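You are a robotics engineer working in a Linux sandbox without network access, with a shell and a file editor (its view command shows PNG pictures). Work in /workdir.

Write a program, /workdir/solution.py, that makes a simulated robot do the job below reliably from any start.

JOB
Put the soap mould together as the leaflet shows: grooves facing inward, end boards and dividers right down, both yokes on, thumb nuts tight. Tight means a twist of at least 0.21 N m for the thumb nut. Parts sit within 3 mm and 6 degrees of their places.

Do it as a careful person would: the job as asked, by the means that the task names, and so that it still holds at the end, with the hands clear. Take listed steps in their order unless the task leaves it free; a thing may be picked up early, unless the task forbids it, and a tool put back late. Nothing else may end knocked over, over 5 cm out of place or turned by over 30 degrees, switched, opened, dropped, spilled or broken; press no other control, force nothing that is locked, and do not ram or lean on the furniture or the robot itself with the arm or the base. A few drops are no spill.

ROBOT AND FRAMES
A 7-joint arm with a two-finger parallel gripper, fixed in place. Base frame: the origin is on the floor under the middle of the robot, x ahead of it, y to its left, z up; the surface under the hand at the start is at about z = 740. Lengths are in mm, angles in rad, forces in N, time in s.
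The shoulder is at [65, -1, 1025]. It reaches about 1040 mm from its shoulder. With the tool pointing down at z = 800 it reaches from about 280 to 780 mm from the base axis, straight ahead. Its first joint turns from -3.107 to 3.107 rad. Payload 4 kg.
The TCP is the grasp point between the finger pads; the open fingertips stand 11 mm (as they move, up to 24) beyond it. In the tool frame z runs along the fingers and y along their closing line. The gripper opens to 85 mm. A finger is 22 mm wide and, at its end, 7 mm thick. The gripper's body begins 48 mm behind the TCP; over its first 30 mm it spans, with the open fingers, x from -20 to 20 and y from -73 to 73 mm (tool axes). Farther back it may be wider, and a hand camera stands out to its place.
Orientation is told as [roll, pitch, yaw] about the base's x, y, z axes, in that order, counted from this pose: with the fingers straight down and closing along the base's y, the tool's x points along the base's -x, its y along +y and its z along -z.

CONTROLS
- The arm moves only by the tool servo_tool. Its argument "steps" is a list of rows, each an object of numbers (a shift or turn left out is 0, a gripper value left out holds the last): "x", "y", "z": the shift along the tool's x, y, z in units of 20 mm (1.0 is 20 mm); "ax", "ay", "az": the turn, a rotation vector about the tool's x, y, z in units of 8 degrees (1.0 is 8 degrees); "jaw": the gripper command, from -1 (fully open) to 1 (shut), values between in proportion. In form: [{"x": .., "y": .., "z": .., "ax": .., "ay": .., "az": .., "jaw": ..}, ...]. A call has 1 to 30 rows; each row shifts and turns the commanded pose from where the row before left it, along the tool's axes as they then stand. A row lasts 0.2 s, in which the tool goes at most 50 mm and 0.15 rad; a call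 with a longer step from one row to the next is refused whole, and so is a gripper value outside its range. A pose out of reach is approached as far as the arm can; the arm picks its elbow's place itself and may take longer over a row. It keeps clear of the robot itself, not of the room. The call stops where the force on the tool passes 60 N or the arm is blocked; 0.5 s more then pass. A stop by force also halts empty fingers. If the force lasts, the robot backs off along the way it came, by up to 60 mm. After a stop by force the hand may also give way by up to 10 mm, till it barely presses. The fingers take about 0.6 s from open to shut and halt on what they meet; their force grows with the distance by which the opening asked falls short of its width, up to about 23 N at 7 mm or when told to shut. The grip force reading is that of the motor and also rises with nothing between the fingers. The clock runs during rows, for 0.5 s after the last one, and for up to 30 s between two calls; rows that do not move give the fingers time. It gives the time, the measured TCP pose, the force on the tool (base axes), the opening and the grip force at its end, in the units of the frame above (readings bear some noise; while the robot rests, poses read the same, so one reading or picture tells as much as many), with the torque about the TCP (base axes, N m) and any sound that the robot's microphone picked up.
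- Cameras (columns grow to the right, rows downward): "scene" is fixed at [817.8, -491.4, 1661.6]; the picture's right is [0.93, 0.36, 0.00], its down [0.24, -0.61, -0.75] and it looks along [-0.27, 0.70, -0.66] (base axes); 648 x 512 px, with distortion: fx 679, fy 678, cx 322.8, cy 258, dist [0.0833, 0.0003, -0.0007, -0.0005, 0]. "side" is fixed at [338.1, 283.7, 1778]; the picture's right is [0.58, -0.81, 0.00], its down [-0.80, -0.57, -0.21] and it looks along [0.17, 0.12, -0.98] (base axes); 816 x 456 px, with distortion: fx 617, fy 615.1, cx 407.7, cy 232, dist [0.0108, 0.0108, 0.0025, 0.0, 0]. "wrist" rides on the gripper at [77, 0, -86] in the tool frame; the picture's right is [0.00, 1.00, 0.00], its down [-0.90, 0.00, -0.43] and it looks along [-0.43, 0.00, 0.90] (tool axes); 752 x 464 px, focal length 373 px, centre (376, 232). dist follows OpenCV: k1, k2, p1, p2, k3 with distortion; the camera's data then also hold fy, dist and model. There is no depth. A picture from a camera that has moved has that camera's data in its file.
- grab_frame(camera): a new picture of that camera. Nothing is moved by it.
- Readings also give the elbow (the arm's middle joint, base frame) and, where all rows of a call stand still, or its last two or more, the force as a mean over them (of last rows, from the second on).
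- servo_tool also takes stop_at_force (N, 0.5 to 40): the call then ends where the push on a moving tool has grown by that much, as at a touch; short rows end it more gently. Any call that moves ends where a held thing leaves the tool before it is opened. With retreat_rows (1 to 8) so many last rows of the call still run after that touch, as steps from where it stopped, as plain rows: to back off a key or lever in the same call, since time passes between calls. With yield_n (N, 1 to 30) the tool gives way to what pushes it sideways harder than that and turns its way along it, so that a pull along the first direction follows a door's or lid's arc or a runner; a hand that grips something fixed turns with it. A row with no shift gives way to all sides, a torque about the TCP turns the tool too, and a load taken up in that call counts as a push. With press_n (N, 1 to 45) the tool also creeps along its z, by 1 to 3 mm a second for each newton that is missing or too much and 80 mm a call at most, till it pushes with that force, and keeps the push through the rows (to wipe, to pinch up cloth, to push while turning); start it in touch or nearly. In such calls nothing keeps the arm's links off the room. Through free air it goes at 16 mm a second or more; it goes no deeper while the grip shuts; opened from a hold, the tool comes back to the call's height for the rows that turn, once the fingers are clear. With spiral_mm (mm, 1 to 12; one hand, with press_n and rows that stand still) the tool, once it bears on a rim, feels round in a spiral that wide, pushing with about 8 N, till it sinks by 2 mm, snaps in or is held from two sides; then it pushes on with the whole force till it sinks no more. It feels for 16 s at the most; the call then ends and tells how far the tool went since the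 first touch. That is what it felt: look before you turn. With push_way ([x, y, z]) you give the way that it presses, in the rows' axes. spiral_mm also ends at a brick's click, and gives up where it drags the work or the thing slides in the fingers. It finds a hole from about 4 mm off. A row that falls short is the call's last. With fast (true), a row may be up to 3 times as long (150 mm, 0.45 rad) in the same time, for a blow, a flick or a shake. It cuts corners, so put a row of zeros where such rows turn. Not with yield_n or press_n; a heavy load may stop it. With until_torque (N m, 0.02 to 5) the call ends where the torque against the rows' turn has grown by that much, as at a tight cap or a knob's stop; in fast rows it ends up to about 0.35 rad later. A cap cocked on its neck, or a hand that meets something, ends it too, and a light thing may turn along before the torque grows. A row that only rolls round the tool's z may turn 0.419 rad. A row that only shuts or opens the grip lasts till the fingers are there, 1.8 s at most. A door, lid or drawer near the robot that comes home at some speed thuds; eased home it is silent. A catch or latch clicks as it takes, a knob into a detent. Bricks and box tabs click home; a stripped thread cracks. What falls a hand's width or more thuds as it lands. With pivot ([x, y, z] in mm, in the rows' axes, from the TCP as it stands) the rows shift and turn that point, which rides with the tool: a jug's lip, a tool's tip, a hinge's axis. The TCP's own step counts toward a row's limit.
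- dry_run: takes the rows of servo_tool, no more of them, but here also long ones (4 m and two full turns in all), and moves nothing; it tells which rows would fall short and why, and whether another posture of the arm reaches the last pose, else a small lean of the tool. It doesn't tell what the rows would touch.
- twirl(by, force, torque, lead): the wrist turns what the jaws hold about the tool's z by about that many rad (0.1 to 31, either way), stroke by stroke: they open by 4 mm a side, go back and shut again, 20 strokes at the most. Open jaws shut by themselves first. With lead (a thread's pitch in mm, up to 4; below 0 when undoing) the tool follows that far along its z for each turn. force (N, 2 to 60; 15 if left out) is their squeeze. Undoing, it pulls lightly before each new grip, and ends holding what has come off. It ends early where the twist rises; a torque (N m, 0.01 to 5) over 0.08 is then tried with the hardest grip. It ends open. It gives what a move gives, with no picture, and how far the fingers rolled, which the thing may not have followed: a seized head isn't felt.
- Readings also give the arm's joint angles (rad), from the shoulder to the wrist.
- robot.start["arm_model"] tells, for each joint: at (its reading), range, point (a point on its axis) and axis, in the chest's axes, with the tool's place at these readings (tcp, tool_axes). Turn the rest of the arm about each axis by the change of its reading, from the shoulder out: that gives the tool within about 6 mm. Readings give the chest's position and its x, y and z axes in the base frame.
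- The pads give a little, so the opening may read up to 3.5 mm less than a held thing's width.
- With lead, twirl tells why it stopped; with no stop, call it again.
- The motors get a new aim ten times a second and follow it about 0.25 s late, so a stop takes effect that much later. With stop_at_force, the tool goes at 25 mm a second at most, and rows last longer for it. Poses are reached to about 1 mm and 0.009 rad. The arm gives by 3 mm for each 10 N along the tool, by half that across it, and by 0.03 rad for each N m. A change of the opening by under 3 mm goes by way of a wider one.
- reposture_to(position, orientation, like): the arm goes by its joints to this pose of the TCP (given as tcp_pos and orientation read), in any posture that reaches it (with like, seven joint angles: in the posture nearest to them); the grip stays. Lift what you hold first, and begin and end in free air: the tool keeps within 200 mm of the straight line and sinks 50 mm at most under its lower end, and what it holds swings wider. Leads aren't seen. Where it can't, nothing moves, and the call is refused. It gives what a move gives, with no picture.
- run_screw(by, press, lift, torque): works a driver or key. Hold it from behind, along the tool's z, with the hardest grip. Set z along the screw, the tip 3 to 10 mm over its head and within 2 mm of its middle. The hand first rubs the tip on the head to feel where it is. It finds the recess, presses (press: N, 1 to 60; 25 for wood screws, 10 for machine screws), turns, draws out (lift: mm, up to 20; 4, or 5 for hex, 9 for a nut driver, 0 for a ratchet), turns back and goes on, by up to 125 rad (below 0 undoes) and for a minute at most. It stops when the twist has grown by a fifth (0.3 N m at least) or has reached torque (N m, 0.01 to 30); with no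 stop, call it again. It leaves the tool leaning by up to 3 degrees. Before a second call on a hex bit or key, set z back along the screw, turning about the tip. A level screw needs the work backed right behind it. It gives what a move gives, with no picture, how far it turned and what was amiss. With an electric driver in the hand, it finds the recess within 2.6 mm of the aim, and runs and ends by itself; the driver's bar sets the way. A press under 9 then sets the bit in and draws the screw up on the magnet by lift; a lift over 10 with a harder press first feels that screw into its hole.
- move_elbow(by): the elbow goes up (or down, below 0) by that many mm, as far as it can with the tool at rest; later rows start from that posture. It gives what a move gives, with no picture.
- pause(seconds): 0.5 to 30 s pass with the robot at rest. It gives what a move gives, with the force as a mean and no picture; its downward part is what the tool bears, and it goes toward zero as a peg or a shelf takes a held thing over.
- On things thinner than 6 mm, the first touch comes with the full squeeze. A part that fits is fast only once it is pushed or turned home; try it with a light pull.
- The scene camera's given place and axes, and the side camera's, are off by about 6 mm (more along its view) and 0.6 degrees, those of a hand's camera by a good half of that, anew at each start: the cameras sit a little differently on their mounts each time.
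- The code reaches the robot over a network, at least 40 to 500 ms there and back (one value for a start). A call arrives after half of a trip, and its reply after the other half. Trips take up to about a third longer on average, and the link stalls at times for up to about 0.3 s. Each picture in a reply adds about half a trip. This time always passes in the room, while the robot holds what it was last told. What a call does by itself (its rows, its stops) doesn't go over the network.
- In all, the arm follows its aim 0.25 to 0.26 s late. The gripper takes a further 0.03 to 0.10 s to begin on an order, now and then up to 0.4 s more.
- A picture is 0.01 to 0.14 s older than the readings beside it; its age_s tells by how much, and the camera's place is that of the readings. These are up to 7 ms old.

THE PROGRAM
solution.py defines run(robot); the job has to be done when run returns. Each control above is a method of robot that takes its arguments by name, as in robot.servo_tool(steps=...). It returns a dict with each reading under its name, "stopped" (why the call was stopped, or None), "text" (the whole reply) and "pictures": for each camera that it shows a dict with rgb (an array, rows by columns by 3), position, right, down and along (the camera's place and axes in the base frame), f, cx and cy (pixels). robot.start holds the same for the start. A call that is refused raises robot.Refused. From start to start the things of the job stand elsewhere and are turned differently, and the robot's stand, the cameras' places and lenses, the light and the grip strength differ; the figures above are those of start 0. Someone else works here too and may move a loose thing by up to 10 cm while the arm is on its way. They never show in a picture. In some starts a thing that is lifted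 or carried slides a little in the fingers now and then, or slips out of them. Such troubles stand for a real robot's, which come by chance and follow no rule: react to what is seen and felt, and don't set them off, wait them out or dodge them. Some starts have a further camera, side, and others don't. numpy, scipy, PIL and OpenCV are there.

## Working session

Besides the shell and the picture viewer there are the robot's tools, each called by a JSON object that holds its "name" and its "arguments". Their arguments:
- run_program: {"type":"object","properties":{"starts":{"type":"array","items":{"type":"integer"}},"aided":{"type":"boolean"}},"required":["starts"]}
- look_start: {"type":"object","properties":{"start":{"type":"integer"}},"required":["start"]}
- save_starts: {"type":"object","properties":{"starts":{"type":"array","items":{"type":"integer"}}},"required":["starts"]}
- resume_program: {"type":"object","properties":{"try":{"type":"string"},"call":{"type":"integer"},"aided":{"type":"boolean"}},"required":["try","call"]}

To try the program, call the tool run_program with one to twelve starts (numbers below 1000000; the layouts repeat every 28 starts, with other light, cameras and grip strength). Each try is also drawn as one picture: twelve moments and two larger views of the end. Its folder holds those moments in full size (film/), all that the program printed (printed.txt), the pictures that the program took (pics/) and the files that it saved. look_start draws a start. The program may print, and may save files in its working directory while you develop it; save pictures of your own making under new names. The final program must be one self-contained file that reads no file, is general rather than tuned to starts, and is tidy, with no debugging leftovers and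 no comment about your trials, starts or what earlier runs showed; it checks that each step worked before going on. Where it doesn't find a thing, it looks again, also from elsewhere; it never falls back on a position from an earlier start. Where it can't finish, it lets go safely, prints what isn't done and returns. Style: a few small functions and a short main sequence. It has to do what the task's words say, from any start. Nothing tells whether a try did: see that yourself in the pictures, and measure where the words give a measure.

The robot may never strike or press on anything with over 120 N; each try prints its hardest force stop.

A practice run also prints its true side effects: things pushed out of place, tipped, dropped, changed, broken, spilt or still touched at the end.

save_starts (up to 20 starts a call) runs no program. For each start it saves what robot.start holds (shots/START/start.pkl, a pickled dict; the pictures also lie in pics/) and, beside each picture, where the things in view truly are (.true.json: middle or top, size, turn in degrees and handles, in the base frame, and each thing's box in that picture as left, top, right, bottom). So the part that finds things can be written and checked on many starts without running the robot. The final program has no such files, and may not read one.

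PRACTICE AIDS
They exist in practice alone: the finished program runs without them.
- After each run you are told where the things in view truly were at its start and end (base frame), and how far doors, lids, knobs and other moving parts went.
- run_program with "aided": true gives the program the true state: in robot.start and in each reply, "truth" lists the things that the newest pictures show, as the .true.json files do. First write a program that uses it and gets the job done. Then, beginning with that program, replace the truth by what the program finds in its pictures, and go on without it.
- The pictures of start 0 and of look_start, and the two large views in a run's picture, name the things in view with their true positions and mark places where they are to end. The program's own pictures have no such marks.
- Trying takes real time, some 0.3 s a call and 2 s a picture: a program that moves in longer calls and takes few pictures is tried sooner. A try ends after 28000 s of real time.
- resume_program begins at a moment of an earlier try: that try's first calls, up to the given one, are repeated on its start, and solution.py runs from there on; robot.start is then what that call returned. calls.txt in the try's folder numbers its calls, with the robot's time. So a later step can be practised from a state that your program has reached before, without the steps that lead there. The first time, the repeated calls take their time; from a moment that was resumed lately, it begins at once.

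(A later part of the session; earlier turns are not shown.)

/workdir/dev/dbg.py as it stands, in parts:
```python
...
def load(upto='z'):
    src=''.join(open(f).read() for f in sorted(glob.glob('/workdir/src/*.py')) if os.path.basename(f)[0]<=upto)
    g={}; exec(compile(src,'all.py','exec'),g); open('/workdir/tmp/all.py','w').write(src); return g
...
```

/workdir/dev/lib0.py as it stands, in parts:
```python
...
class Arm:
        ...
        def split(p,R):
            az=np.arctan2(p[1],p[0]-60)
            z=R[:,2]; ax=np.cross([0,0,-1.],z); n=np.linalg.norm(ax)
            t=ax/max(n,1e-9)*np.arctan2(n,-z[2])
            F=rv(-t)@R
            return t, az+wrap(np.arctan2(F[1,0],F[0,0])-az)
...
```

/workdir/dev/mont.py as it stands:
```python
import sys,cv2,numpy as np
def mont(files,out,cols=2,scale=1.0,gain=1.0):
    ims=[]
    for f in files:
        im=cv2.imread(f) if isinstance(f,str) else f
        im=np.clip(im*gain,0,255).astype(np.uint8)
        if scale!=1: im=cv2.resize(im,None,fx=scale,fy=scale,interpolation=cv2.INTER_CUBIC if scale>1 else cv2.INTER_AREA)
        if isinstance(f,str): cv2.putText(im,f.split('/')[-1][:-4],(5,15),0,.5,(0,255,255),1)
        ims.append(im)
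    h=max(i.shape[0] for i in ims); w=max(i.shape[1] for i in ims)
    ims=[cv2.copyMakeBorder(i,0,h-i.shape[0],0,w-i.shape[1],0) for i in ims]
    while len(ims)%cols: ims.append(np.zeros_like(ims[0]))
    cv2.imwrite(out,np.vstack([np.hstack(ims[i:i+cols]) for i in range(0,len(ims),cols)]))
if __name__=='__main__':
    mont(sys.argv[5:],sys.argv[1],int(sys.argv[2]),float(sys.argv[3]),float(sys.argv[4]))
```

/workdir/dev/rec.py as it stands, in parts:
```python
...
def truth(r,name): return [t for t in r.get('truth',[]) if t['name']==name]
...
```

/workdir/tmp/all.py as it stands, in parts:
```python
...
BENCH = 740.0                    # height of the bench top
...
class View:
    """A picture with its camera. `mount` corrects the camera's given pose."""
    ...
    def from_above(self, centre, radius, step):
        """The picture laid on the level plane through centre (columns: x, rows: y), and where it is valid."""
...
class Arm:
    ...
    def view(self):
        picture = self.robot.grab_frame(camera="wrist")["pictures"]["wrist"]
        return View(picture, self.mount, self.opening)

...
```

```bash
cd /workdir; cut -c1-260 runs/008_start3/notes.txt | grep -v -e '^chest' -e '^elbow' -e '^joint' -e settle | head -120; head -5 runs/008_start3/calls.txt; wc -l runs/008_start3/calls.txt; cat runs/008_start3/printed.txt; sed -n 34,60p runs/008_start3/calls.txt | tr '\n' ';'; echo; sed -n 34,60p runs/007_start3/calls.txt | tr '\n' ';'
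```

```text
pick clamp yoke [726.  -31.5 761.5] yaw 177.0 z [0. 0. 1.] -> [725.8 -30.8 761.5] yaw 177.4 z [-0.  0.  1.] 0.8653499415371799
  at time=242.1 tcp_p=[725.1, -32.1, 776.6] force=[-0.1, 0.4, -0.4] wrist=[0.01, 0.0, -0.01] gripp=39.7 grip_=0.1 stopp=None
  grip time=243.1 tcp_p=[726.3, -31.8, 777.4] force=[1.0, 0.8, 1.6] wrist=[-0.01, -0.02, -0.01] gripp=22.2 grip_=40.4 stopp=None
  up time=244.8 tcp_p=[727.3, -31.8, 796.4] force=[0.2, -0.2, 0.1] wrist=[0.01, 0.03, 0.0] gripp=0.1 grip_=23.1 stopp=None
  inhand [-0.42 -0.9  15.94] -> [-1.22  0.12 15.52] [ 0.01 -0.12 -0.09] 0.14
  down time=256.3 tcp_p=[546.9, -293.4, 865.8] force=[0.3, 0.5, 0.0] wrist=[-0.02, 0.01, 0.0] gripp=0.1 grip_=32.1 stopp=stopped in row 4: the force on the tool changed by as much as was asked; the commanded pose now lies on the row's line, as far along as the
  open time=257.5 tcp_p=[546.8, -293.5, 865.7] force=[-0.2, 0.6, 0.3] wrist=[0.02, 0.01, 0.0] gripp=26.8 grip_=0.0 stopp=None
  result [ 1.57 -1.47 -0.53] [-0.2  -0.88 -0.49] 0.2146673555815925 [([726.0, -33.0, 753.0], 177.0, 0), ([588.0, -154.0, 760.0], -124.0, 0)]
pick clamp yoke [ 588. -154.  769.] yaw -124.5 z [ 0. -0.  1.] -> [ 588.1 -153.1  768.8] yaw -124.6 z [-0. -0.  1.] 0.8199217743240333
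  at time=268.0 tcp_p=[587.7, -153.5, 783.9] force=[0.2, 0.2, 0.1] wrist=[-0.03, 0.0, 0.03] gripp=40.2 grip_=0.0 stopp=None
  grip time=269.0 tcp_p=[587.7, -153.4, 784.1] force=[0.5, 0.2, 0.2] wrist=[0.01, -0.01, -0.02] gripp=22.2 grip_=39.7 stopp=None
  up time=270.8 tcp_p=[587.6, -153.4, 805.8] force=[-0.3, -0.2, -0.3] wrist=[0.02, 0.03, 0.01] gripp=22.2 grip_=40.1 stopp=None
  inhand [ 0.35  0.07 15.32] -> [-0.52 -0.26 16.13] [ 0.02 -0.44  0.27] 0.7
  down time=285.3 tcp_p=[418.5, -420.2, 842.3] force=[-0.1, -0.2, -0.2] wrist=[0.01, 0.04, 0.02] gripp=22.2 grip_=40.1 stopp=stopped in row 11: the force on the tool changed by as much as was asked; the commanded pose now lies on the row's line, as far along a
  open time=286.4 tcp_p=[418.5, -420.2, 842.2] force=[-0.2, -0.5, 0.0] wrist=[-0.02, 0.0, 0.02] gripp=27.8 grip_=0.0 stopp=None
  result [-0.09 -0.49 -0.1 ] [-0.1  -2.25 -0.55] 0.5903624813057224 [([726.0, -33.0, 753.0], 177.0, 0), ([418.0, -420.0, 813.0], 135.0, 10)]
pick thumb nut [ 302. -426.  767.] yaw -3.0 z [0. 0. 1.] -> [ 301.4 -425.7  766.9] yaw -3.0 z [0. 0. 1.] 0.4265025289356184
  at time=295.1 tcp_p=[302.0, -425.5, 782.1] force=[0.6, -0.1, 0.3] wrist=[0.0, 0.0, 0.01] gripp=46.3 grip_=0.0 stopp=None
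  grip time=296.3 tcp_p=[302.2, -425.5, 782.3] force=[-0.4, 0.3, -1.0] wrist=[-0.03, -0.01, -0.03] gripp=28.2 grip_=40.1 stopp=None
  up time=298.1 tcp_p=[302.4, -425.7, 802.3] force=[-0.9, 0.0, -0.2] wrist=[0.02, 0.02, 0.02] gripp=28.2 grip_=39.8 stopp=None
  inhand [-0.05  0.85 15.4 ] -> [-0.44  0.08 15.42] [-0.04 -0.73 -0.01] 0.41
  down time=310.2 tcp_p=[545.5, -293.2, 864.7] force=[0.1, -0.5, 0.4] wrist=[-0.07, 0.0, -0.02] gripp=28.2 grip_=39.9 stopp=stopped in row 6: the force on the tool changed by as much as was asked; the commanded pose now lies on the row's line, as far along as 
twirl time: 380.9
tcp_pos: [545.3, -293.4, 863.5]
orientation: [-0.014, 0.002, 2.344]
force: [0.1, 0.2, -0.9]
mean force: [-0.11, 0.22, 0.06]
wrist_torque: [-0.03, 0.0, 0.03]
gripper_width: 42.9
grip_force: 0.1
fingers rolled: 15.708
strokes: 6 ['stopped', 'text', 'time', 'tcp_pos', 'orientation', 'force', 'mean force', 'wrist_torque', 'gripper_width', 'grip_force', 'joint angles', 'elbow', 'chest position', 'chest axes', 'fingers rolled', 'strokes', 'truth', 'pictures']
[{'name': 'thumb nut', 'centre': [545.0, -293.0, 839.0], 'size': [30.0, 29.0, 15.0], 'yaw': -153.0, 'tilt': 0, 'foot_top_z': [831.0, 846.0]}, {'name': 'thumb nut', 'centre': [223.0, -520.0, 759.0], 'size': [30.0, 29.0, 15.0], 'yaw': -144.0, 'tilt': 0, 'foot_to
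twirl time: 452.0
tcp_pos: [545.8, -293.6, 860.7]
orientation: [-0.005, 0.016, 2.328]
force: [-0.7, 0.4, 1.2]
mean force: [0.14, 0.0, 0.05]
wrist_torque: [-0.04, 0.02, -0.01]
gripper_width: 43.6
grip_force: 0.1
fingers rolled: 15.708
strokes: 6 ['stopped', 'text', 'time', 'tcp_pos', 'orientation', 'force', 'mean force', 'wrist_torque', 'gripper_width', 'grip_force', 'joint angles', 'elbow', 'chest position', 'chest axes', 'fingers rolled', 'strokes', 'truth', 'pictures']
[{'name': 'thumb nut', 'centre': [545.0, -293.0, 836.0], 'size': [30.0, 29.0, 15.0], 'yaw': 26.0, 'tilt': 0, 'foot_top_z': [828.0, 843.0]}, {'name': 'thumb nut', 'centre': [223.0, -520.0, 759.0], 'size': [30.0, 29.0, 15.0], 'yaw': -144.0, 'tilt': 0, 'foot_top_
twirl time: 491.1
tcp_pos: [545.6, -292.7, 859.7]
orientation: [0.019, 0.014, -2.841]
force: [-0.7, 0.9, 0.2]
mean force: [0.34, -0.01, -0.05]
wrist_torque: [-0.01, 0.0, 0.01]
gripper_width: 43.6
grip_force: 0.2
fingers rolled: 5.603
strokes: 4
stopped: the twist at the wrist rose to the torque asked for ['stopped', 'text', 'time', 'tcp_pos', 'orientation', 'force', 'mean force', 'wrist_torque', 'gripper_width', 'grip_force', 'joint angles', 'elbow', 'chest position', 'chest axes', 'fingers rolled', 
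[{'name': 'thumb nut', 'centre': [545.0, -293.0, 834.0], 'size': [30.0, 29.0, 15.0], 'yaw': 27.0, 'tilt': 0, 'foot_top_z': [827.0, 842.0]}, {'name': 'thumb nut', 'centre': [223.0, -520.0, 759.0], 'size': [30.0, 29.0, 15.0], 'yaw': -144.0, 'tilt': 0, 'foot_top_
pick thumb nut [ 224. -520.  767.] yaw -144.0 z [ 0. -0.  1.] -> [ 223.5 -520.4  766.9] yaw -144.5 z [0. 0. 1.] 0.43990048718546204
  at time=501.4 tcp_p=[223.8, -521.3, 783.8] force=[0.2, 0.1, -0.5] wrist=[0.02, 0.0, 0.01] gripp=46.0 grip_=0.0 stopp=None
  grip time=502.9 tcp_p=[223.8, -521.4, 783.9] force=[0.5, -0.1, 0.5] wrist=[0.02, 0.02, -0.02] gripp=28.5 grip_=39.9 stopp=None
  up time=504.7 tcp_p=[223.9, -521.6, 803.1] force=[-0.1, -0.5, -0.7] wrist=[0.02, 0.02, 0.01] gripp=28.5 grip_=40.0 stopp=None
  inhand [-1.07  0.04 17.02] -> [-1.34 -0.23 17.42] [ 0.03 -0.94 -0.04] 0.44
  down time=516.6 tcp_p=[418.7, -421.3, 866.4] force=[3.4, 0.6, 1.3] wrist=[-0.01, -0.03, 0.01] gripp=28.5 grip_=39.1 stopp=stopped in row 7: the force on the tool changed by as much as was asked; the commanded pose now lies on the row's line, as far along as 
twirl time: 587.6
tcp_pos: [418.4, -420.1, 864.4]
orientation: [-0.005, 0.011, 2.004]
force: [0.5, -0.3, -0.1]
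mean force: [-0.18, 0.4, 0.19]
wrist_torque: [0.01, 0.04, -0.02]
gripper_width: 43.8
grip_force: 0.0
fingers rolled: 16.057
strokes: 6 ['stopped', 'text', 'time', 'tcp_pos', 'orientation', 'force', 'mean force', 'wrist_torque', 'gripper_width', 'grip_force', 'joint angles', 'elbow', 'chest position', 'chest axes', 'fingers rolled', 'strokes', 'truth', 'pictures']
[{'name': 'thumb nut', 'centre': [545.0, -293.0, 834.0], 'size': [30.0, 29.0, 15.0], 'yaw': 27.0, 'tilt': 0, 'foot_top_z': [827.0, 842.0]}, {'name': 'thumb nut', 'centre': [418.0, -420.0, 839.0], 'size': [30.0, 29.0, 15.0], 'yaw': 43.0, 'tilt': 0, 'foot_top_z'
twirl time: 658.4
tcp_pos: [418.2, -420.5, 861.7]
orientation: [0.014, 0.01, 1.998]
force: [0.6, -0.6, 0.1]
mean force: [-0.35, -0.13, 0.15]
wrist_torque: [-0.02, -0.01, -0.04]
gripper_width: 42.6
grip_force: 0.1
fingers rolled: 15.708
strokes: 6 ['stopped', 'text', 'time', 'tcp_pos', 'orientation', 'force', 'mean force', 'wrist_torque', 'gripper_width', 'grip_force', 'joint angles', 'elbow', 'chest position', 'chest axes', 'fingers rolled', 'strokes', 'truth', 'pictures']
[{'name': 'thumb nut', 'centre': [545.0, -293.0, 834.0], 'size': [30.0, 29.0, 15.0], 'yaw': 27.0, 'tilt': 0, 'foot_top_z': [827.0, 842.0]}, {'name': 'thumb nut', 'centre': [418.0, -421.0, 836.0], 'size': [30.0, 29.0, 15.0], 'yaw': -137.0, 'tilt': 0, 'foot_top_
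twirl time: 697.0
tcp_pos: [418.0, -420.2, 861.2]
orientation: [0.016, -0.009, -2.806]
force: [-0.3, 0.1, 0.0]
mean force: [-0.18, -0.07, 0.01]
wrist_torque: [0.0, -0.01, 0.01]
gripper_width: 43.7
grip_force: 0.0
fingers rolled: 5.62
strokes: 4
stopped: the twist at the wrist rose to the torque asked for ['stopped', 'text', 'time', 'tcp_pos', 'orientation', 'force', 'mean force', 'wrist_torque', 'gripper_width', 'grip_force', 'joint angles', 'elbow', 'chest position', 'chest axes', 'fingers rolled', 
[{'name': 'thumb nut', 'centre': [545.0, -293.0, 834.0], 'size': [30.0, 29.0, 15.0], 'yaw': 27.0, 'tilt': 0, 'foot_top_z': [827.0, 842.0]}, {'name': 'thumb nut', 'centre': [418.0, -421.0, 834.0], 'size': [30.0, 29.0, 15.0], 'yaw': -116.0, 'tilt': 0, 'foot_top_
1 5.2 s servo_tool
2 5.3 s grab_frame
3 9.5 s servo_tool
4 9.6 s grab_frame
5 13.5 s servo_tool
242 runs/008_start3/calls.txt
34 55.0 s servo_tool;35 56.0 s servo_tool;36 57.8 s servo_tool;37 59.3 s servo_tool;38 60.8 s servo_tool;39 62.6 s servo_tool;40 62.7 s grab_frame;41 63.8 s servo_tool;42 64.8 s servo_tool;43 65.8 s servo_tool;44 66.8 s servo_tool;45 67.8 s servo_tool;46 69.3 s servo_tool;47 69.4 s grab_frame;48 70.6 s servo_tool;49 72.8 s servo_tool;50 72.9 s grab_frame;51 78.8 s servo_tool;52 79.8 s servo_tool;53 81.0 s servo_tool;54 81.1 s grab_frame;55 83.4 s servo_tool;56 84.4 s servo_tool;57 86.2 s servo_tool;58 87.9 s servo_tool;59 91.7 s servo_tool;60 92.6 s servo_tool;
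34 56.1 s servo_tool;35 57.8 s servo_tool;36 59.6 s servo_tool;37 61.2 s servo_tool;38 63.8 s servo_tool;39 65.6 s servo_tool;40 65.7 s grab_frame;41 66.8 s servo_tool;42 67.8 s servo_tool;43 68.8 s servo_tool;44 69.8 s servo_tool;45 70.8 s servo_tool;46 72.7 s servo_tool;47 72.8 s grab_frame;48 74.4 s servo_tool;49 76.6 s servo_tool;50 76.6 s grab_frame;51 82.6 s servo_tool;52 83.6 s servo_tool;53 84.9 s servo_tool;54 85.0 s grab_frame;55 87.2 s servo_tool;56 88.4 s servo_tool;57 90.2 s servo_tool;58 91.8 s servo_tool;59 95.4 s servo_tool;60 96.4 s servo_tool;
```

```bash
cd /workdir; paste <(sed -n 18,40p runs/007_start3/calls.txt) <(sed -n 18,40p runs/008_start3/calls.txt); python3 - <<'EOF'
import pickle
log=pickle.load(open('runs/008_start3/log.pkl','rb'))
print(log[0][2]['tcp_pos'],log[0][2]['orientation'])
l7=pickle.load(open('runs/007_start3/log.pkl','rb'))
print(l7[139][2]['tcp_pos'],l7[139][2]['orientation'])
for i,(n,k,r) in enumerate(log[:24]): print(i,n,len(k.get('steps',[])),r.get('tcp_pos'),r.get('gripper_width'),r.get('grip_force'),r.get('stopped'),[x for x in r if x not in log[0][2]])
EOF
ls runs/008_start3/pics | grep png | tr '\n' ' '
```

```text
18 37.2 s servo_tool	18 37.0 s servo_tool
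19 37.3 s grab_frame	19 37.1 s grab_frame
20 39.2 s servo_tool	20 39.0 s servo_tool
21 40.2 s servo_tool	21 40.0 s servo_tool
22 41.2 s servo_tool	22 41.0 s servo_tool
23 42.2 s servo_tool	23 41.9 s servo_tool
24 43.2 s servo_tool	24 42.9 s servo_tool
25 44.8 s servo_tool	25 44.5 s servo_tool
26 44.9 s grab_frame	26 44.6 s grab_frame
27 45.9 s servo_tool	27 45.7 s servo_tool
28 48.1 s servo_tool	28 47.9 s servo_tool
29 48.2 s grab_frame	29 47.9 s grab_frame
30 51.7 s servo_tool	30 50.6 s servo_tool
31 52.7 s servo_tool	31 51.6 s servo_tool
32 53.7 s servo_tool	32 52.6 s servo_tool
33 53.8 s grab_frame	33 52.7 s grab_frame
34 56.1 s servo_tool	34 55.0 s servo_tool
35 57.8 s servo_tool	35 56.0 s servo_tool
36 59.6 s servo_tool	36 57.8 s servo_tool
37 61.2 s servo_tool	37 59.3 s servo_tool
38 63.8 s servo_tool	38 60.8 s servo_tool
39 65.6 s servo_tool	39 62.6 s servo_tool
40 65.7 s grab_frame	40 62.7 s grab_frame
[672.9, -208.0, 883.6] [-0.003, 0.203, 0.775]
[502.1, -334.0, 906.3] [0.003, 0.197, 0.789]
0 start 0 [672.9, -208.0, 883.6] 10.9 0.1 None []
1 servo_tool 6 [670.8, -207.9, 980.5] 10.9 0.1 None []
2 servo_tool 23 [729.0, -450.0, 980.6] 10.9 0.0 None []
3 servo_tool 7 [729.9, -450.2, 884.9] 10.9 0.0 None []
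4 grab_frame 0 None None None None ['taken']
5 servo_tool 6 [728.1, -450.9, 979.8] 10.9 0.1 None []
6 servo_tool 6 [650.7, -527.1, 978.8] 10.9 0.2 None []
7 servo_tool 7 [650.8, -526.5, 886.2] 10.9 0.0 None []
8 grab_frame 0 None None None None ['taken']
9 servo_tool 6 [650.7, -525.5, 980.2] 10.9 0.1 None []
10 servo_tool 6 [573.2, -604.8, 979.2] 10.9 0.0 None []
11 servo_tool 7 [571.8, -606.8, 885.8] 10.9 0.1 None []
12 grab_frame 0 None None None None ['taken']
13 servo_tool 12 [482.4, -357.2, 970.5] 10.9 0.0 None []
14 servo_tool 13 [728.3, -32.7, 882.7] 10.9 0.1 None []
15 servo_tool 2 [726.9, -32.0, 838.1] 10.9 0.0 None []
16 servo_tool 1 [727.2, -31.8, 838.8] 39.7 0.1 None ['mean force']
17 grab_frame 0 None None None None ['taken']
18 servo_tool 8 [725.1, -32.1, 776.6] 39.7 0.1 None []
19 servo_tool 1 [726.3, -31.8, 777.4] 22.2 40.4 None ['mean force']
20 servo_tool 6 [727.3, -31.8, 796.4] 0.1 23.1 None []
21 servo_tool 5 [727.4, -31.8, 800.7] 0.1 31.7 stopped in row 2: the held thing left the tool; the commanded pose is now the measured one ['stopped in row 2']
22 servo_tool 12 [544.5, -292.4, 881.4] 0.1 32.5 None []
23 grab_frame 0 None None None None ['taken']
172_wrist.png 177_wrist.png 181_wrist.png 187_wrist.png 193_wrist.png 201_wrist.png 204_wrist.png 209_wrist.png 215_wrist.png 223_wrist.png 226_wrist.png 230_wrist.png 237_wrist.png 244_wrist.png 247_wrist.png 250_wrist.png 253_wrist.png 255_wrist.png 259_wrist.png 265_wrist.png 272_wrist.png 275_wrist.png 278_wrist.png 281_wrist.png 283_wrist.png 
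```

```bash
cd /workdir; P=runs/008_start3/pics; python3 dev/mont.py tmp/m.png 2 1.0 1.3 $P/172_wrist.png $P/177_wrist.png $P/181_wrist.png $P/187_wrist.png
```

```text
(no output)
```

View /workdir/tmp/m.png

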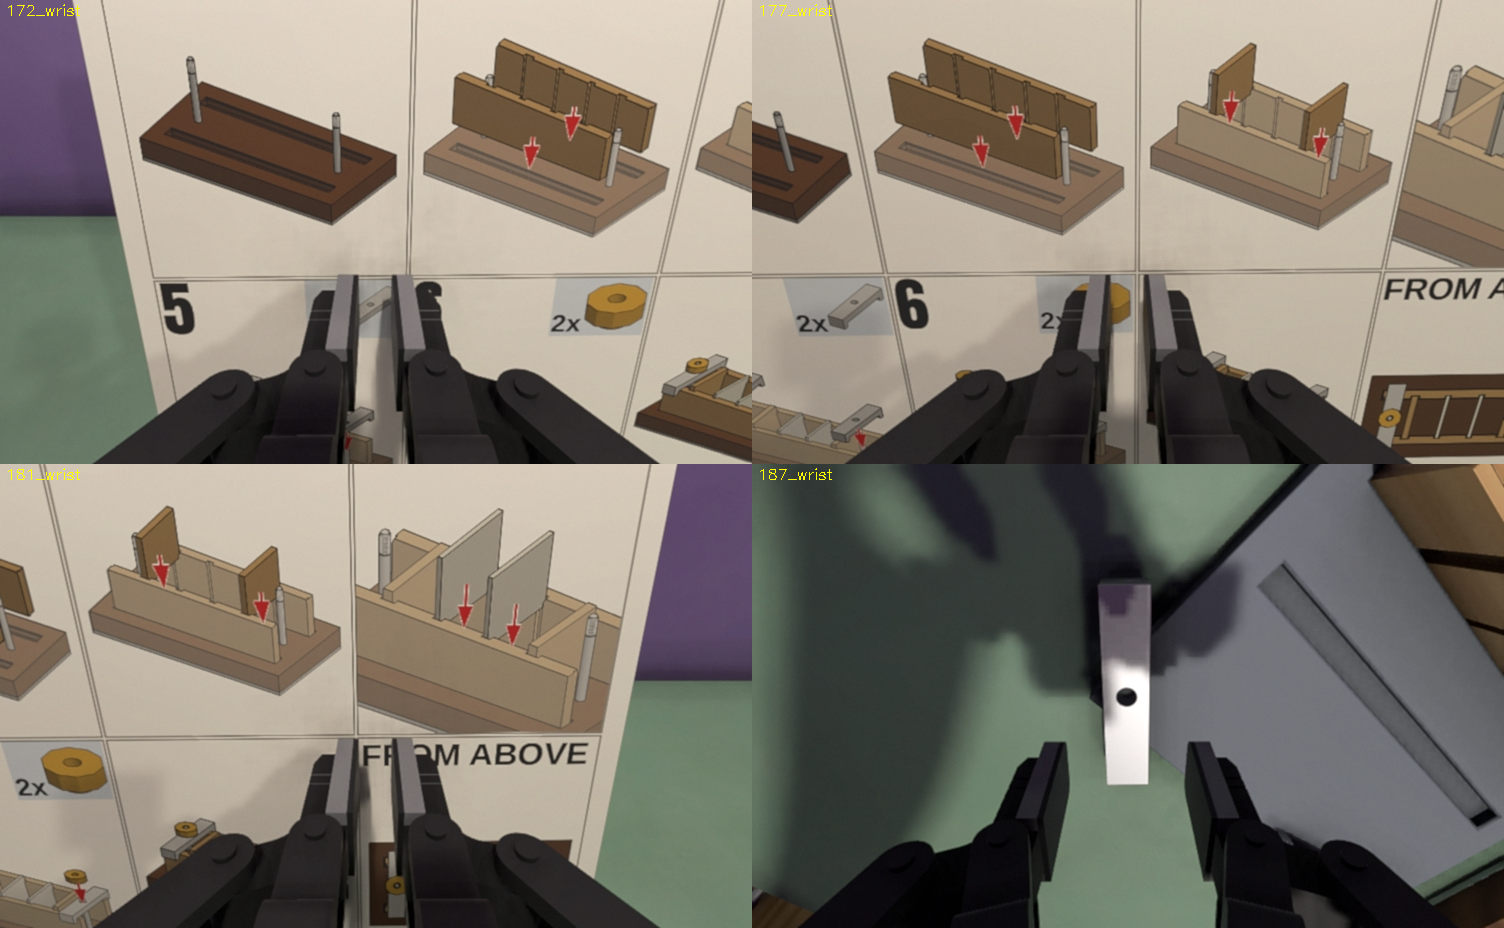

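```bash
cd /workdir; grep -h "down" runs/007_start3/notes.txt runs/008_start3/notes.txt | sed 's/.*rel/rel/'; cd dev; python3 - <<'EOF'
from dbg import *
ims=[]
for s in range(28):
    im=cv2.imread(f'/workdir/shots/{s}/pics/000_scene.png'); im=cv2.resize(im,None,fx=.33,fy=.33,interpolation=cv2.INTER_AREA)
    cv2.putText(im,str(s),(3,14),0,.5,(0,255,255),1); ims.append(im)
mont(ims,'/workdir/tmp/m.png',7,1,1.2)
EOF
```

```text
rel [-0.8   0.67  7.45] [-1.   0.1  2.1]
rel [ 0.78 -0.02  0.94] [-0.3 -2.   1.6]
rel [0.29 0.68 1.26] [ 0.2 -1.4  0.8]
rel [0.6  0.58 0.39] [-0.9 -1.1  1.4]
rel [-0.25 -1.17  1.1 ] [ 1.7 -0.3  1.2]
rel [0.05 0.24 3.74] [ 1.1 -0.3  0.6]
rel [-0.13 -0.7  23.51] [ 0.3  0.9 -0.7]
rel [-0.02 -0.55 -0.61] [-0.2 -0.4  0.8]
rel [-0.21  0.05 -7.5 ]
rel [-0.06  0.08 -7.8 ]
```

View /workdir/tmp/m.png

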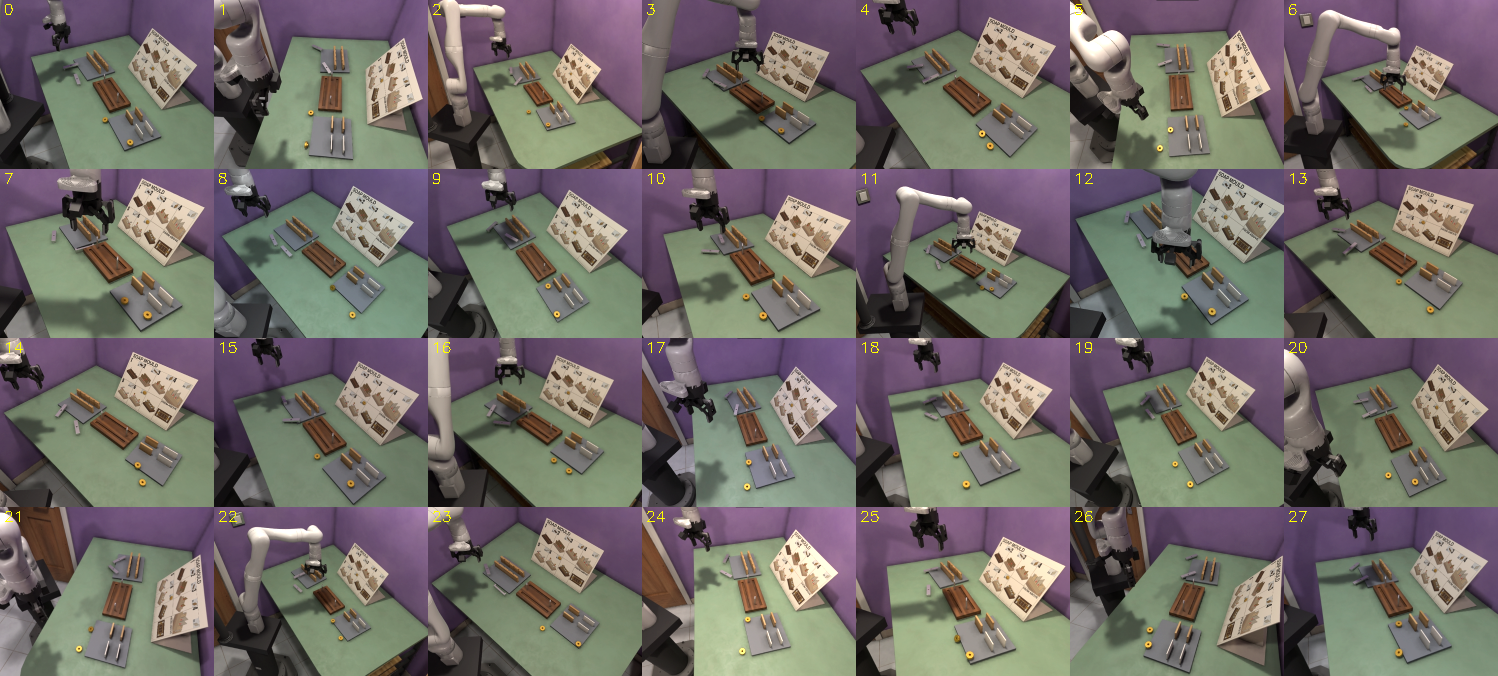

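```bash
cd /workdir/dev; cat > t4.py <<'EOF'
from dbg import *
sys.path.insert(0,'/workdir/tmp'); from lay import truth
def brown_spots(view):
    image, valid, grid = view.from_above(np.array([0, 0, BENCH + 30]), 1000, 5.0)
    hue, saturation, _ = cv2.split(cv2.cvtColor(image / 255, cv2.COLOR_RGB2HSV))
    brown = np.float32((np.abs((hue - 15 + 180) % 360 - 180) < 17) & (saturation > 0.3)) * valid
    blob = cv2.GaussianBlur(brown, (0, 0), 9) - 1.3 * cv2.GaussianBlur(brown, (0, 0), 25)
    peaks = np.argwhere(blob >= np.maximum(cv2.dilate(blob, np.ones((41, 41))), 0.1))
    return [(blob[i, j], grid[i, j]) for i, j in peaks]
for s in range(28):
    S=pickle.load(open(f'/workdir/shots/{s}/start.pkl','rb')); b=[t for t in truth(s) if t['name']=='mould base']
    out=[]
    for n,p in S['pictures'].items():
        for sc,at in brown_spots(View(p)): out.append((round(float(sc),2),n,int(norm(at[:2]-b[0]['centre'][:2])) if b else at))
    print(s,sorted(out,reverse=True)[:6])
EOF
python3 t4.py
```

```text
0 [(0.49, 'wrist', 23), (0.48, 'wrist', 349), (0.47, 'side', 7), (0.46, 'scene', 30), (0.42, 'side', 660), (0.25, 'scene', 338)]Traceback (most recent call last):
  File "/workdir/dev/t4.py", line 15, in <module>
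    print(s,sorted(out,reverse=True)[:6])
            ~~~~~~^^^^^^^^^^^^^^^^^^
ValueError: The truth value of an array with more than one element is ambiguous. Use a.any() or a.all()
```

```bash
cd /workdir/dev; sed -i 's/if b else at))/if b else tuple(at[:2].astype(int).tolist())))/' t4.py; python3 t4.py
```

```text
0 [(0.49, 'wrist', 23), (0.48, 'wrist', 349), (0.47, 'side', 7), (0.46, 'scene', 30), (0.42, 'side', 660), (0.25, 'scene', 338)]
1 [(0.49, 'wrist', (645, 70)), (0.46, 'scene', (650, 55)), (0.43, 'side', (660, 360)), (0.43, 'side', (605, 85)), (0.42, 'wrist', (725, -660)), (0.4, 'scene', (-230, 610))]
2 [(0.51, 'wrist', 42), (0.49, 'side', 708), (0.47, 'side', 7), (0.44, 'scene', 21), (0.41, 'wrist', 346), (0.41, 'scene', 707)]
3 [(0.47, 'wrist', 10), (0.47, 'side', 12), (0.44, 'scene', 344), (0.42, 'scene', 28), (0.31, 'side', 640), (0.29, 'wrist', 289)]
4 [(0.51, 'wrist', 30), (0.5, 'side', 831), (0.48, 'side', 3), (0.45, 'scene', 26), (0.36, 'side', 669), (0.35, 'wrist', 356)]
5 [(0.49, 'wrist', 20), (0.47, 'side', 6), (0.45, 'scene', 16), (0.36, 'side', 747), (0.24, 'scene', 1312), (0.19, 'side', 641)]
6 [(0.48, 'wrist', 19), (0.46, 'side', 7), (0.43, 'scene', 17), (0.38, 'scene', 317), (0.37, 'side', 656), (0.32, 'scene', 558)]
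7 [(0.46, 'side', 719), (0.46, 'side', 20), (0.45, 'wrist', 10), (0.44, 'scene', 24), (0.34, 'scene', 312), (0.33, 'wrist', 294)]
8 [(0.51, 'wrist', 40), (0.49, 'scene', 19), (0.29, 'wrist', 595), (0.25, 'side', 26), (0.24, 'wrist', 349), (0.21, 'side', 717)]
9 [(0.5, 'side', 690), (0.48, 'scene', 21), (0.45, 'side', 64), (0.41, 'wrist', 67), (0.31, 'wrist', 332), (0.29, 'scene', 339)]
10 [(0.47, 'side', 707), (0.46, 'side', 27), (0.44, 'side', 672), (0.43, 'scene', 52), (0.39, 'wrist', 26), (0.37, 'scene', 288)]
11 [(0.47, 'side', 11), (0.46, 'wrist', 13), (0.45, 'scene', 27), (0.42, 'scene', 325), (0.4, 'scene', 458), (0.34, 'wrist', 274)]
12 [(0.49, 'wrist', 17), (0.48, 'side', 8), (0.35, 'scene', 77), (0.27, 'side', 668), (0.23, 'side', 817), (0.17, 'side', 358)]
13 [(0.48, 'wrist', 55), (0.45, 'side', 710), (0.43, 'wrist', 329), (0.43, 'side', 781), (0.43, 'scene', 335), (0.43, 'scene', 13)]
14 [(0.49, 'wrist', (520, -375)), (0.47, 'side', (480, -425)), (0.44, 'scene', (475, -440)), (0.41, 'side', (40, -1000)), (0.39, 'scene', (730, -260)), (0.33, 'wrist', (400, 210))]
15 [(0.47, 'side', (380, -465)), (0.43, 'scene', (370, -455)), (0.39, 'side', (245, 335)), (0.36, 'side', (-30, 660)), (0.34, 'wrist', (630, -285)), (0.32, 'scene', (615, -290))]
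16 [(0.48, 'wrist', 29), (0.47, 'side', 55), (0.45, 'scene', 29), (0.42, 'scene', 304), (0.3, 'side', 687), (0.29, 'wrist', 318)]
17 [(0.47, 'wrist', 8), (0.47, 'side', 9), (0.45, 'scene', 6), (0.42, 'side', 711), (0.41, 'scene', 591), (0.34, 'wrist', 489)]
18 [(0.46, 'side', 875), (0.46, 'side', 17), (0.44, 'side', 624), (0.42, 'wrist', 61), (0.42, 'scene', 46), (0.41, 'side', 668)]
19 [(0.48, 'wrist', 19), (0.47, 'scene', 13), (0.35, 'side', 763), (0.32, 'wrist', 322), (0.31, 'wrist', 536), (0.24, 'scene', 592)]
20 [(0.51, 'wrist', (395, -435)), (0.47, 'side', (400, -440)), (0.46, 'scene', (420, -415)), (0.38, 'side', (-100, -1000)), (0.3, 'scene', (680, -225)), (0.21, 'scene', (845, -610))]
21 [(0.48, 'wrist', (440, -385)), (0.46, 'side', (440, -390)), (0.46, 'scene', (450, -385)), (0.43, 'side', (325, 325)), (0.39, 'side', (100, -1000)), (0.39, 'scene', (225, -20))]
22 [(0.48, 'wrist', 6), (0.47, 'scene', 6), (0.44, 'scene', 738), (0.43, 'side', 65), (0.36, 'wrist', 343), (0.33, 'side', 398)]
23 [(0.48, 'side', (370, -470)), (0.45, 'scene', (370, -460)), (0.41, 'wrist', (425, -400)), (0.41, 'side', (65, 530)), (0.4, 'side', (285, 240)), (0.32, 'scene', (630, -270))]
24 [(0.51, 'wrist', 23), (0.46, 'wrist', 332), (0.46, 'side', 7), (0.44, 'scene', 21), (0.42, 'side', 697), (0.42, 'scene', 508)]
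25 [(0.48, 'side', 13), (0.45, 'wrist', 2), (0.44, 'scene', 53), (0.39, 'scene', 305), (0.37, 'wrist', 335), (0.33, 'side', 1057)]
26 [(0.5, 'wrist', 20), (0.48, 'side', 10), (0.46, 'scene', 20), (0.42, 'side', 723), (0.4, 'scene', 465), (0.36, 'scene', 1303)]
27 [(0.48, 'side', 2), (0.45, 'wrist', 47), (0.42, 'scene', 33), (0.29, 'wrist', 305), (0.28, 'scene', 309), (0.26, 'side', 670)]
```

```bash
cd /workdir/dev; cat > t4.py <<'EOF'
from dbg import *
sys.path.insert(0,'/workdir/tmp'); from lay import truth
def brown_patches(views):
    total = 0
    for view in views:
        image, valid, grid = view.from_above(np.array([0, 0, BENCH + 30]), 900, 5.0)
        hue, saturation, _ = cv2.split(cv2.cvtColor(image / 255, cv2.COLOR_RGB2HSV))
        brown = np.float32((np.abs((hue + 165) % 360 - 180) < 17) & (saturation > 0.3)) * valid
        total += np.maximum(cv2.GaussianBlur(brown, (0, 0), 9) - 1.3 * cv2.GaussianBlur(brown, (0, 0), 25), 0)
    total *= np.abs(norm(grid[..., :2], axis=-1) - 580) < 200
    peaks = np.argwhere(total >= np.maximum(cv2.dilate(total, np.ones((41, 41))), 0.15))
    return [(total[i, j], grid[i, j]) for i, j in sorted(peaks, key=lambda peak: -total[tuple(peak)])]
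for s in range(28):
    S=pickle.load(open(f'/workdir/shots/{s}/start.pkl','rb')); b=[t for t in truth(s) if t['name']=='mould base']
    row=[]
    for names in (('scene','wrist','side'),('scene','wrist')):
        row.append([(round(float(sc),2),int(norm(at[:2]-b[0]['centre'][:2])) if b else tuple(at[:2].astype(int).tolist())) for sc,at in brown_patches([View(S['pictures'][n]) for n in names if n in S['pictures']])][:2])
    print(s,row, b and round(norm(b[0]['centre'][:2])))
EOF
python3 t4.py
```

```text
0 [[(1.42, 21), (0.93, 341)], [(0.95, 23), (0.73, 345)]] 646
1 [[(1.26, (635, 80)), (0.54, (670, 370))], [(0.95, (645, 65)), (0.4, (-230, 610))]] []
2 [[(1.4, 35), (0.87, 340)], [(0.94, 42), (0.68, 337)]] 600
3 [[(1.35, 7), (0.75, 314)], [(0.89, 17), (0.64, 311)]] 600
4 [[(1.43, 26), (0.89, 359)], [(0.96, 30), (0.69, 363)]] 596
5 [[(1.41, 3), (0.36, 323)], [(0.94, 8), (0.17, 316)]] 593
6 [[(1.36, 13), (0.54, 321)], [(0.9, 13), (0.37, 317)]] 645
7 [[(1.34, 6), (0.85, 308)], [(0.88, 18), (0.67, 301)]] 593
8 [[(1.25, 33), (0.32, 349)], [(1.0, 40), (0.29, 595)]] 594
9 [[(0.87, 58), (0.85, 334)], [(0.82, 56), (0.57, 337)]] 604
10 [[(1.27, 24), (0.89, 281)], [(0.82, 28), (0.7, 274)]] 643
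11 [[(1.38, 13), (0.83, 299)], [(0.91, 20), (0.71, 292)]] 593
12 [[(1.22, 46)], [(0.8, 61)]] 649
13 [[(1.28, 43), (0.97, 319)], [(0.89, 50), (0.79, 319)]] 645
14 [[(1.31, (510, -390)), (0.54, (740, -245))], [(0.86, (515, -390)), (0.38, (730, -260))]] []
15 [[(0.92, (410, -430)), (0.77, (625, -285))], [(0.66, (620, -290)), (0.49, (425, -420))]] []
16 [[(1.25, 34), (0.95, 304)], [(0.92, 19), (0.71, 311)]] 594
17 [[(1.38, 3), (0.57, 264)], [(0.91, 8), (0.46, 253)]] 643
18 [[(1.23, 47), (0.9, 306)], [(0.81, 54), (0.68, 306)]] 593
19 [[(0.95, 22), (0.74, 315)], [(0.95, 22), (0.52, 311)]] 593
20 [[(1.43, (400, -435)), (0.5, (685, -225))], [(0.96, (395, -435)), (0.3, (680, -225))]] []
21 [[(1.4, (445, -385)), (0.51, (310, 290))], [(0.94, (445, -385))]] []
22 [[(1.29, 40), (0.77, 333)], [(0.95, 6), (0.5, 309)]] 593
23 [[(1.21, (410, -420)), (0.5, (640, -265))], [(0.8, (415, -410)), (0.35, (645, -260))]] []
24 [[(1.39, 21), (0.69, 295)], [(0.94, 21), (0.51, 308)]] 649
25 [[(1.36, 11), (0.92, 320)], [(0.88, 11), (0.75, 320)]] 593
26 [[(1.43, 13), (0.34, 1143)], [(0.95, 20), (0.34, 1143)]] 596
27 [[(1.33, 36), (0.59, 306)], [(0.87, 43), (0.57, 309)]] 593
```

```bash
cd /workdir/dev; cat > t4.py <<'EOF'
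from dbg import *
sys.path.insert(0,'/workdir/tmp'); from lay import truth
def brown_patches(views):
    total = 0
    for view in views:
        image, valid, grid = view.from_above(np.array([0, 0, BENCH + 30]), 900, 5.0)
        red, green, blue = cv2.split(image)
        brown = np.clip((red / (green + 3) - 1.2) / 0.3, 0, 1) * (green > 0.85 * blue) * valid
        total += np.maximum(cv2.GaussianBlur(brown, (0, 0), 9) - 1.3 * cv2.GaussianBlur(brown, (0, 0), 25), 0)
    total *= np.abs(norm(grid[..., :2], axis=-1) - 580) < 200
    peaks = np.argwhere(total >= np.maximum(cv2.dilate(total, np.ones((41, 41))), 0.1))
    return [(total[i, j], grid[i, j]) for i, j in sorted(peaks, key=lambda peak: -total[tuple(peak)])]
for s in range(28):
    S=pickle.load(open(f'/workdir/shots/{s}/start.pkl','rb')); b=[t for t in truth(s) if t['name']=='mould base']
    row=[]
    for names in (('scene','wrist','side'),('scene','wrist')):
        row.append([(round(float(sc),2),int(norm(at[:2]-b[0]['centre'][:2])) if b else tuple(at[:2].astype(int).tolist())) for sc,at in brown_patches([View(S['pictures'][n]) for n in names if n in S['pictures']])][:2])
    print(s,row)
EOF
python3 t4.py
```

```text
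0 [[(1.1, 23), (0.44, 350)], [(0.86, 30), (0.39, 350)]]
1 [[(1.11, (635, 80)), (0.31, (-230, 610))], [(0.85, (650, 75)), (0.31, (-230, 610))]]
2 [[(1.16, 42), (0.37, 731)], [(0.89, 42), (0.37, 731)]]
3 [[(0.96, 38), (0.2, 317)], [(0.74, 39), (0.19, 317)]]
4 [[(1.06, 30), (0.27, 847)], [(0.81, 30), (0.2, 373)]]
5 [[(1.16, 15)], [(0.9, 22)]]
6 [[(1.18, 19), (0.24, 567)], [(0.92, 19), (0.24, 567)]]
7 [[(1.1, 26), (0.24, 317)], [(0.86, 33), (0.19, 317)]]
8 [[(0.59, 36)], [(0.56, 36)]]
9 [[(0.51, 52), (0.25, 346)], [(0.51, 52), (0.16, 346)]]
10 [[(1.21, 8), (0.44, 289)], [(0.91, 13), (0.39, 282)]]
11 [[(0.96, 26), (0.3, 540)], [(0.82, 26), (0.3, 540)]]
12 [[(0.55, 18)], [(0.41, 22)]]
13 [[(1.33, 43), (0.47, 316)], [(0.88, 46), (0.33, 316)]]
14 [[(0.94, (510, -400)), (0.18, (740, -245))], [(0.68, (510, -395)), (0.13, (740, -245))]]
15 [[(0.54, (405, -430)), (0.18, (-30, 645))], [(0.45, (405, -430)), (0.17, (640, -290))]]
16 [[(0.95, 24), (0.34, 316)], [(0.81, 22), (0.26, 323)]]
17 [[(1.03, 15), (0.28, 713)], [(0.87, 15), (0.28, 713)]]
18 [[(1.1, 43), (0.41, 882)], [(0.72, 50), (0.22, 321)]]
19 [[(0.74, 22), (0.19, 324)], [(0.74, 22), (0.14, 324)]]
20 [[(1.07, (420, -415)), (0.11, (695, -230))], [(0.83, (420, -410))]]
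21 [[(1.18, (460, -375)), (0.47, (325, 335))], [(0.82, (455, -375)), (0.11, (295, 240))]]
22 [[(1.2, 47), (0.32, 774)], [(0.9, 26), (0.32, 774)]]
23 [[(0.68, (410, -420)), (0.2, (60, 525))], [(0.57, (410, -420)), (0.14, (655, -270))]]
24 [[(1.25, 31), (0.32, 738)], [(0.92, 31), (0.32, 738)]]
25 [[(1.14, 20), (0.39, 332)], [(0.91, 20), (0.36, 332)]]
26 [[(0.88, 30), (0.29, 1078)], [(0.74, 34), (0.29, 1078)]]
27 [[(0.85, 40), (0.16, 317)], [(0.7, 40), (0.16, 317)]]
```

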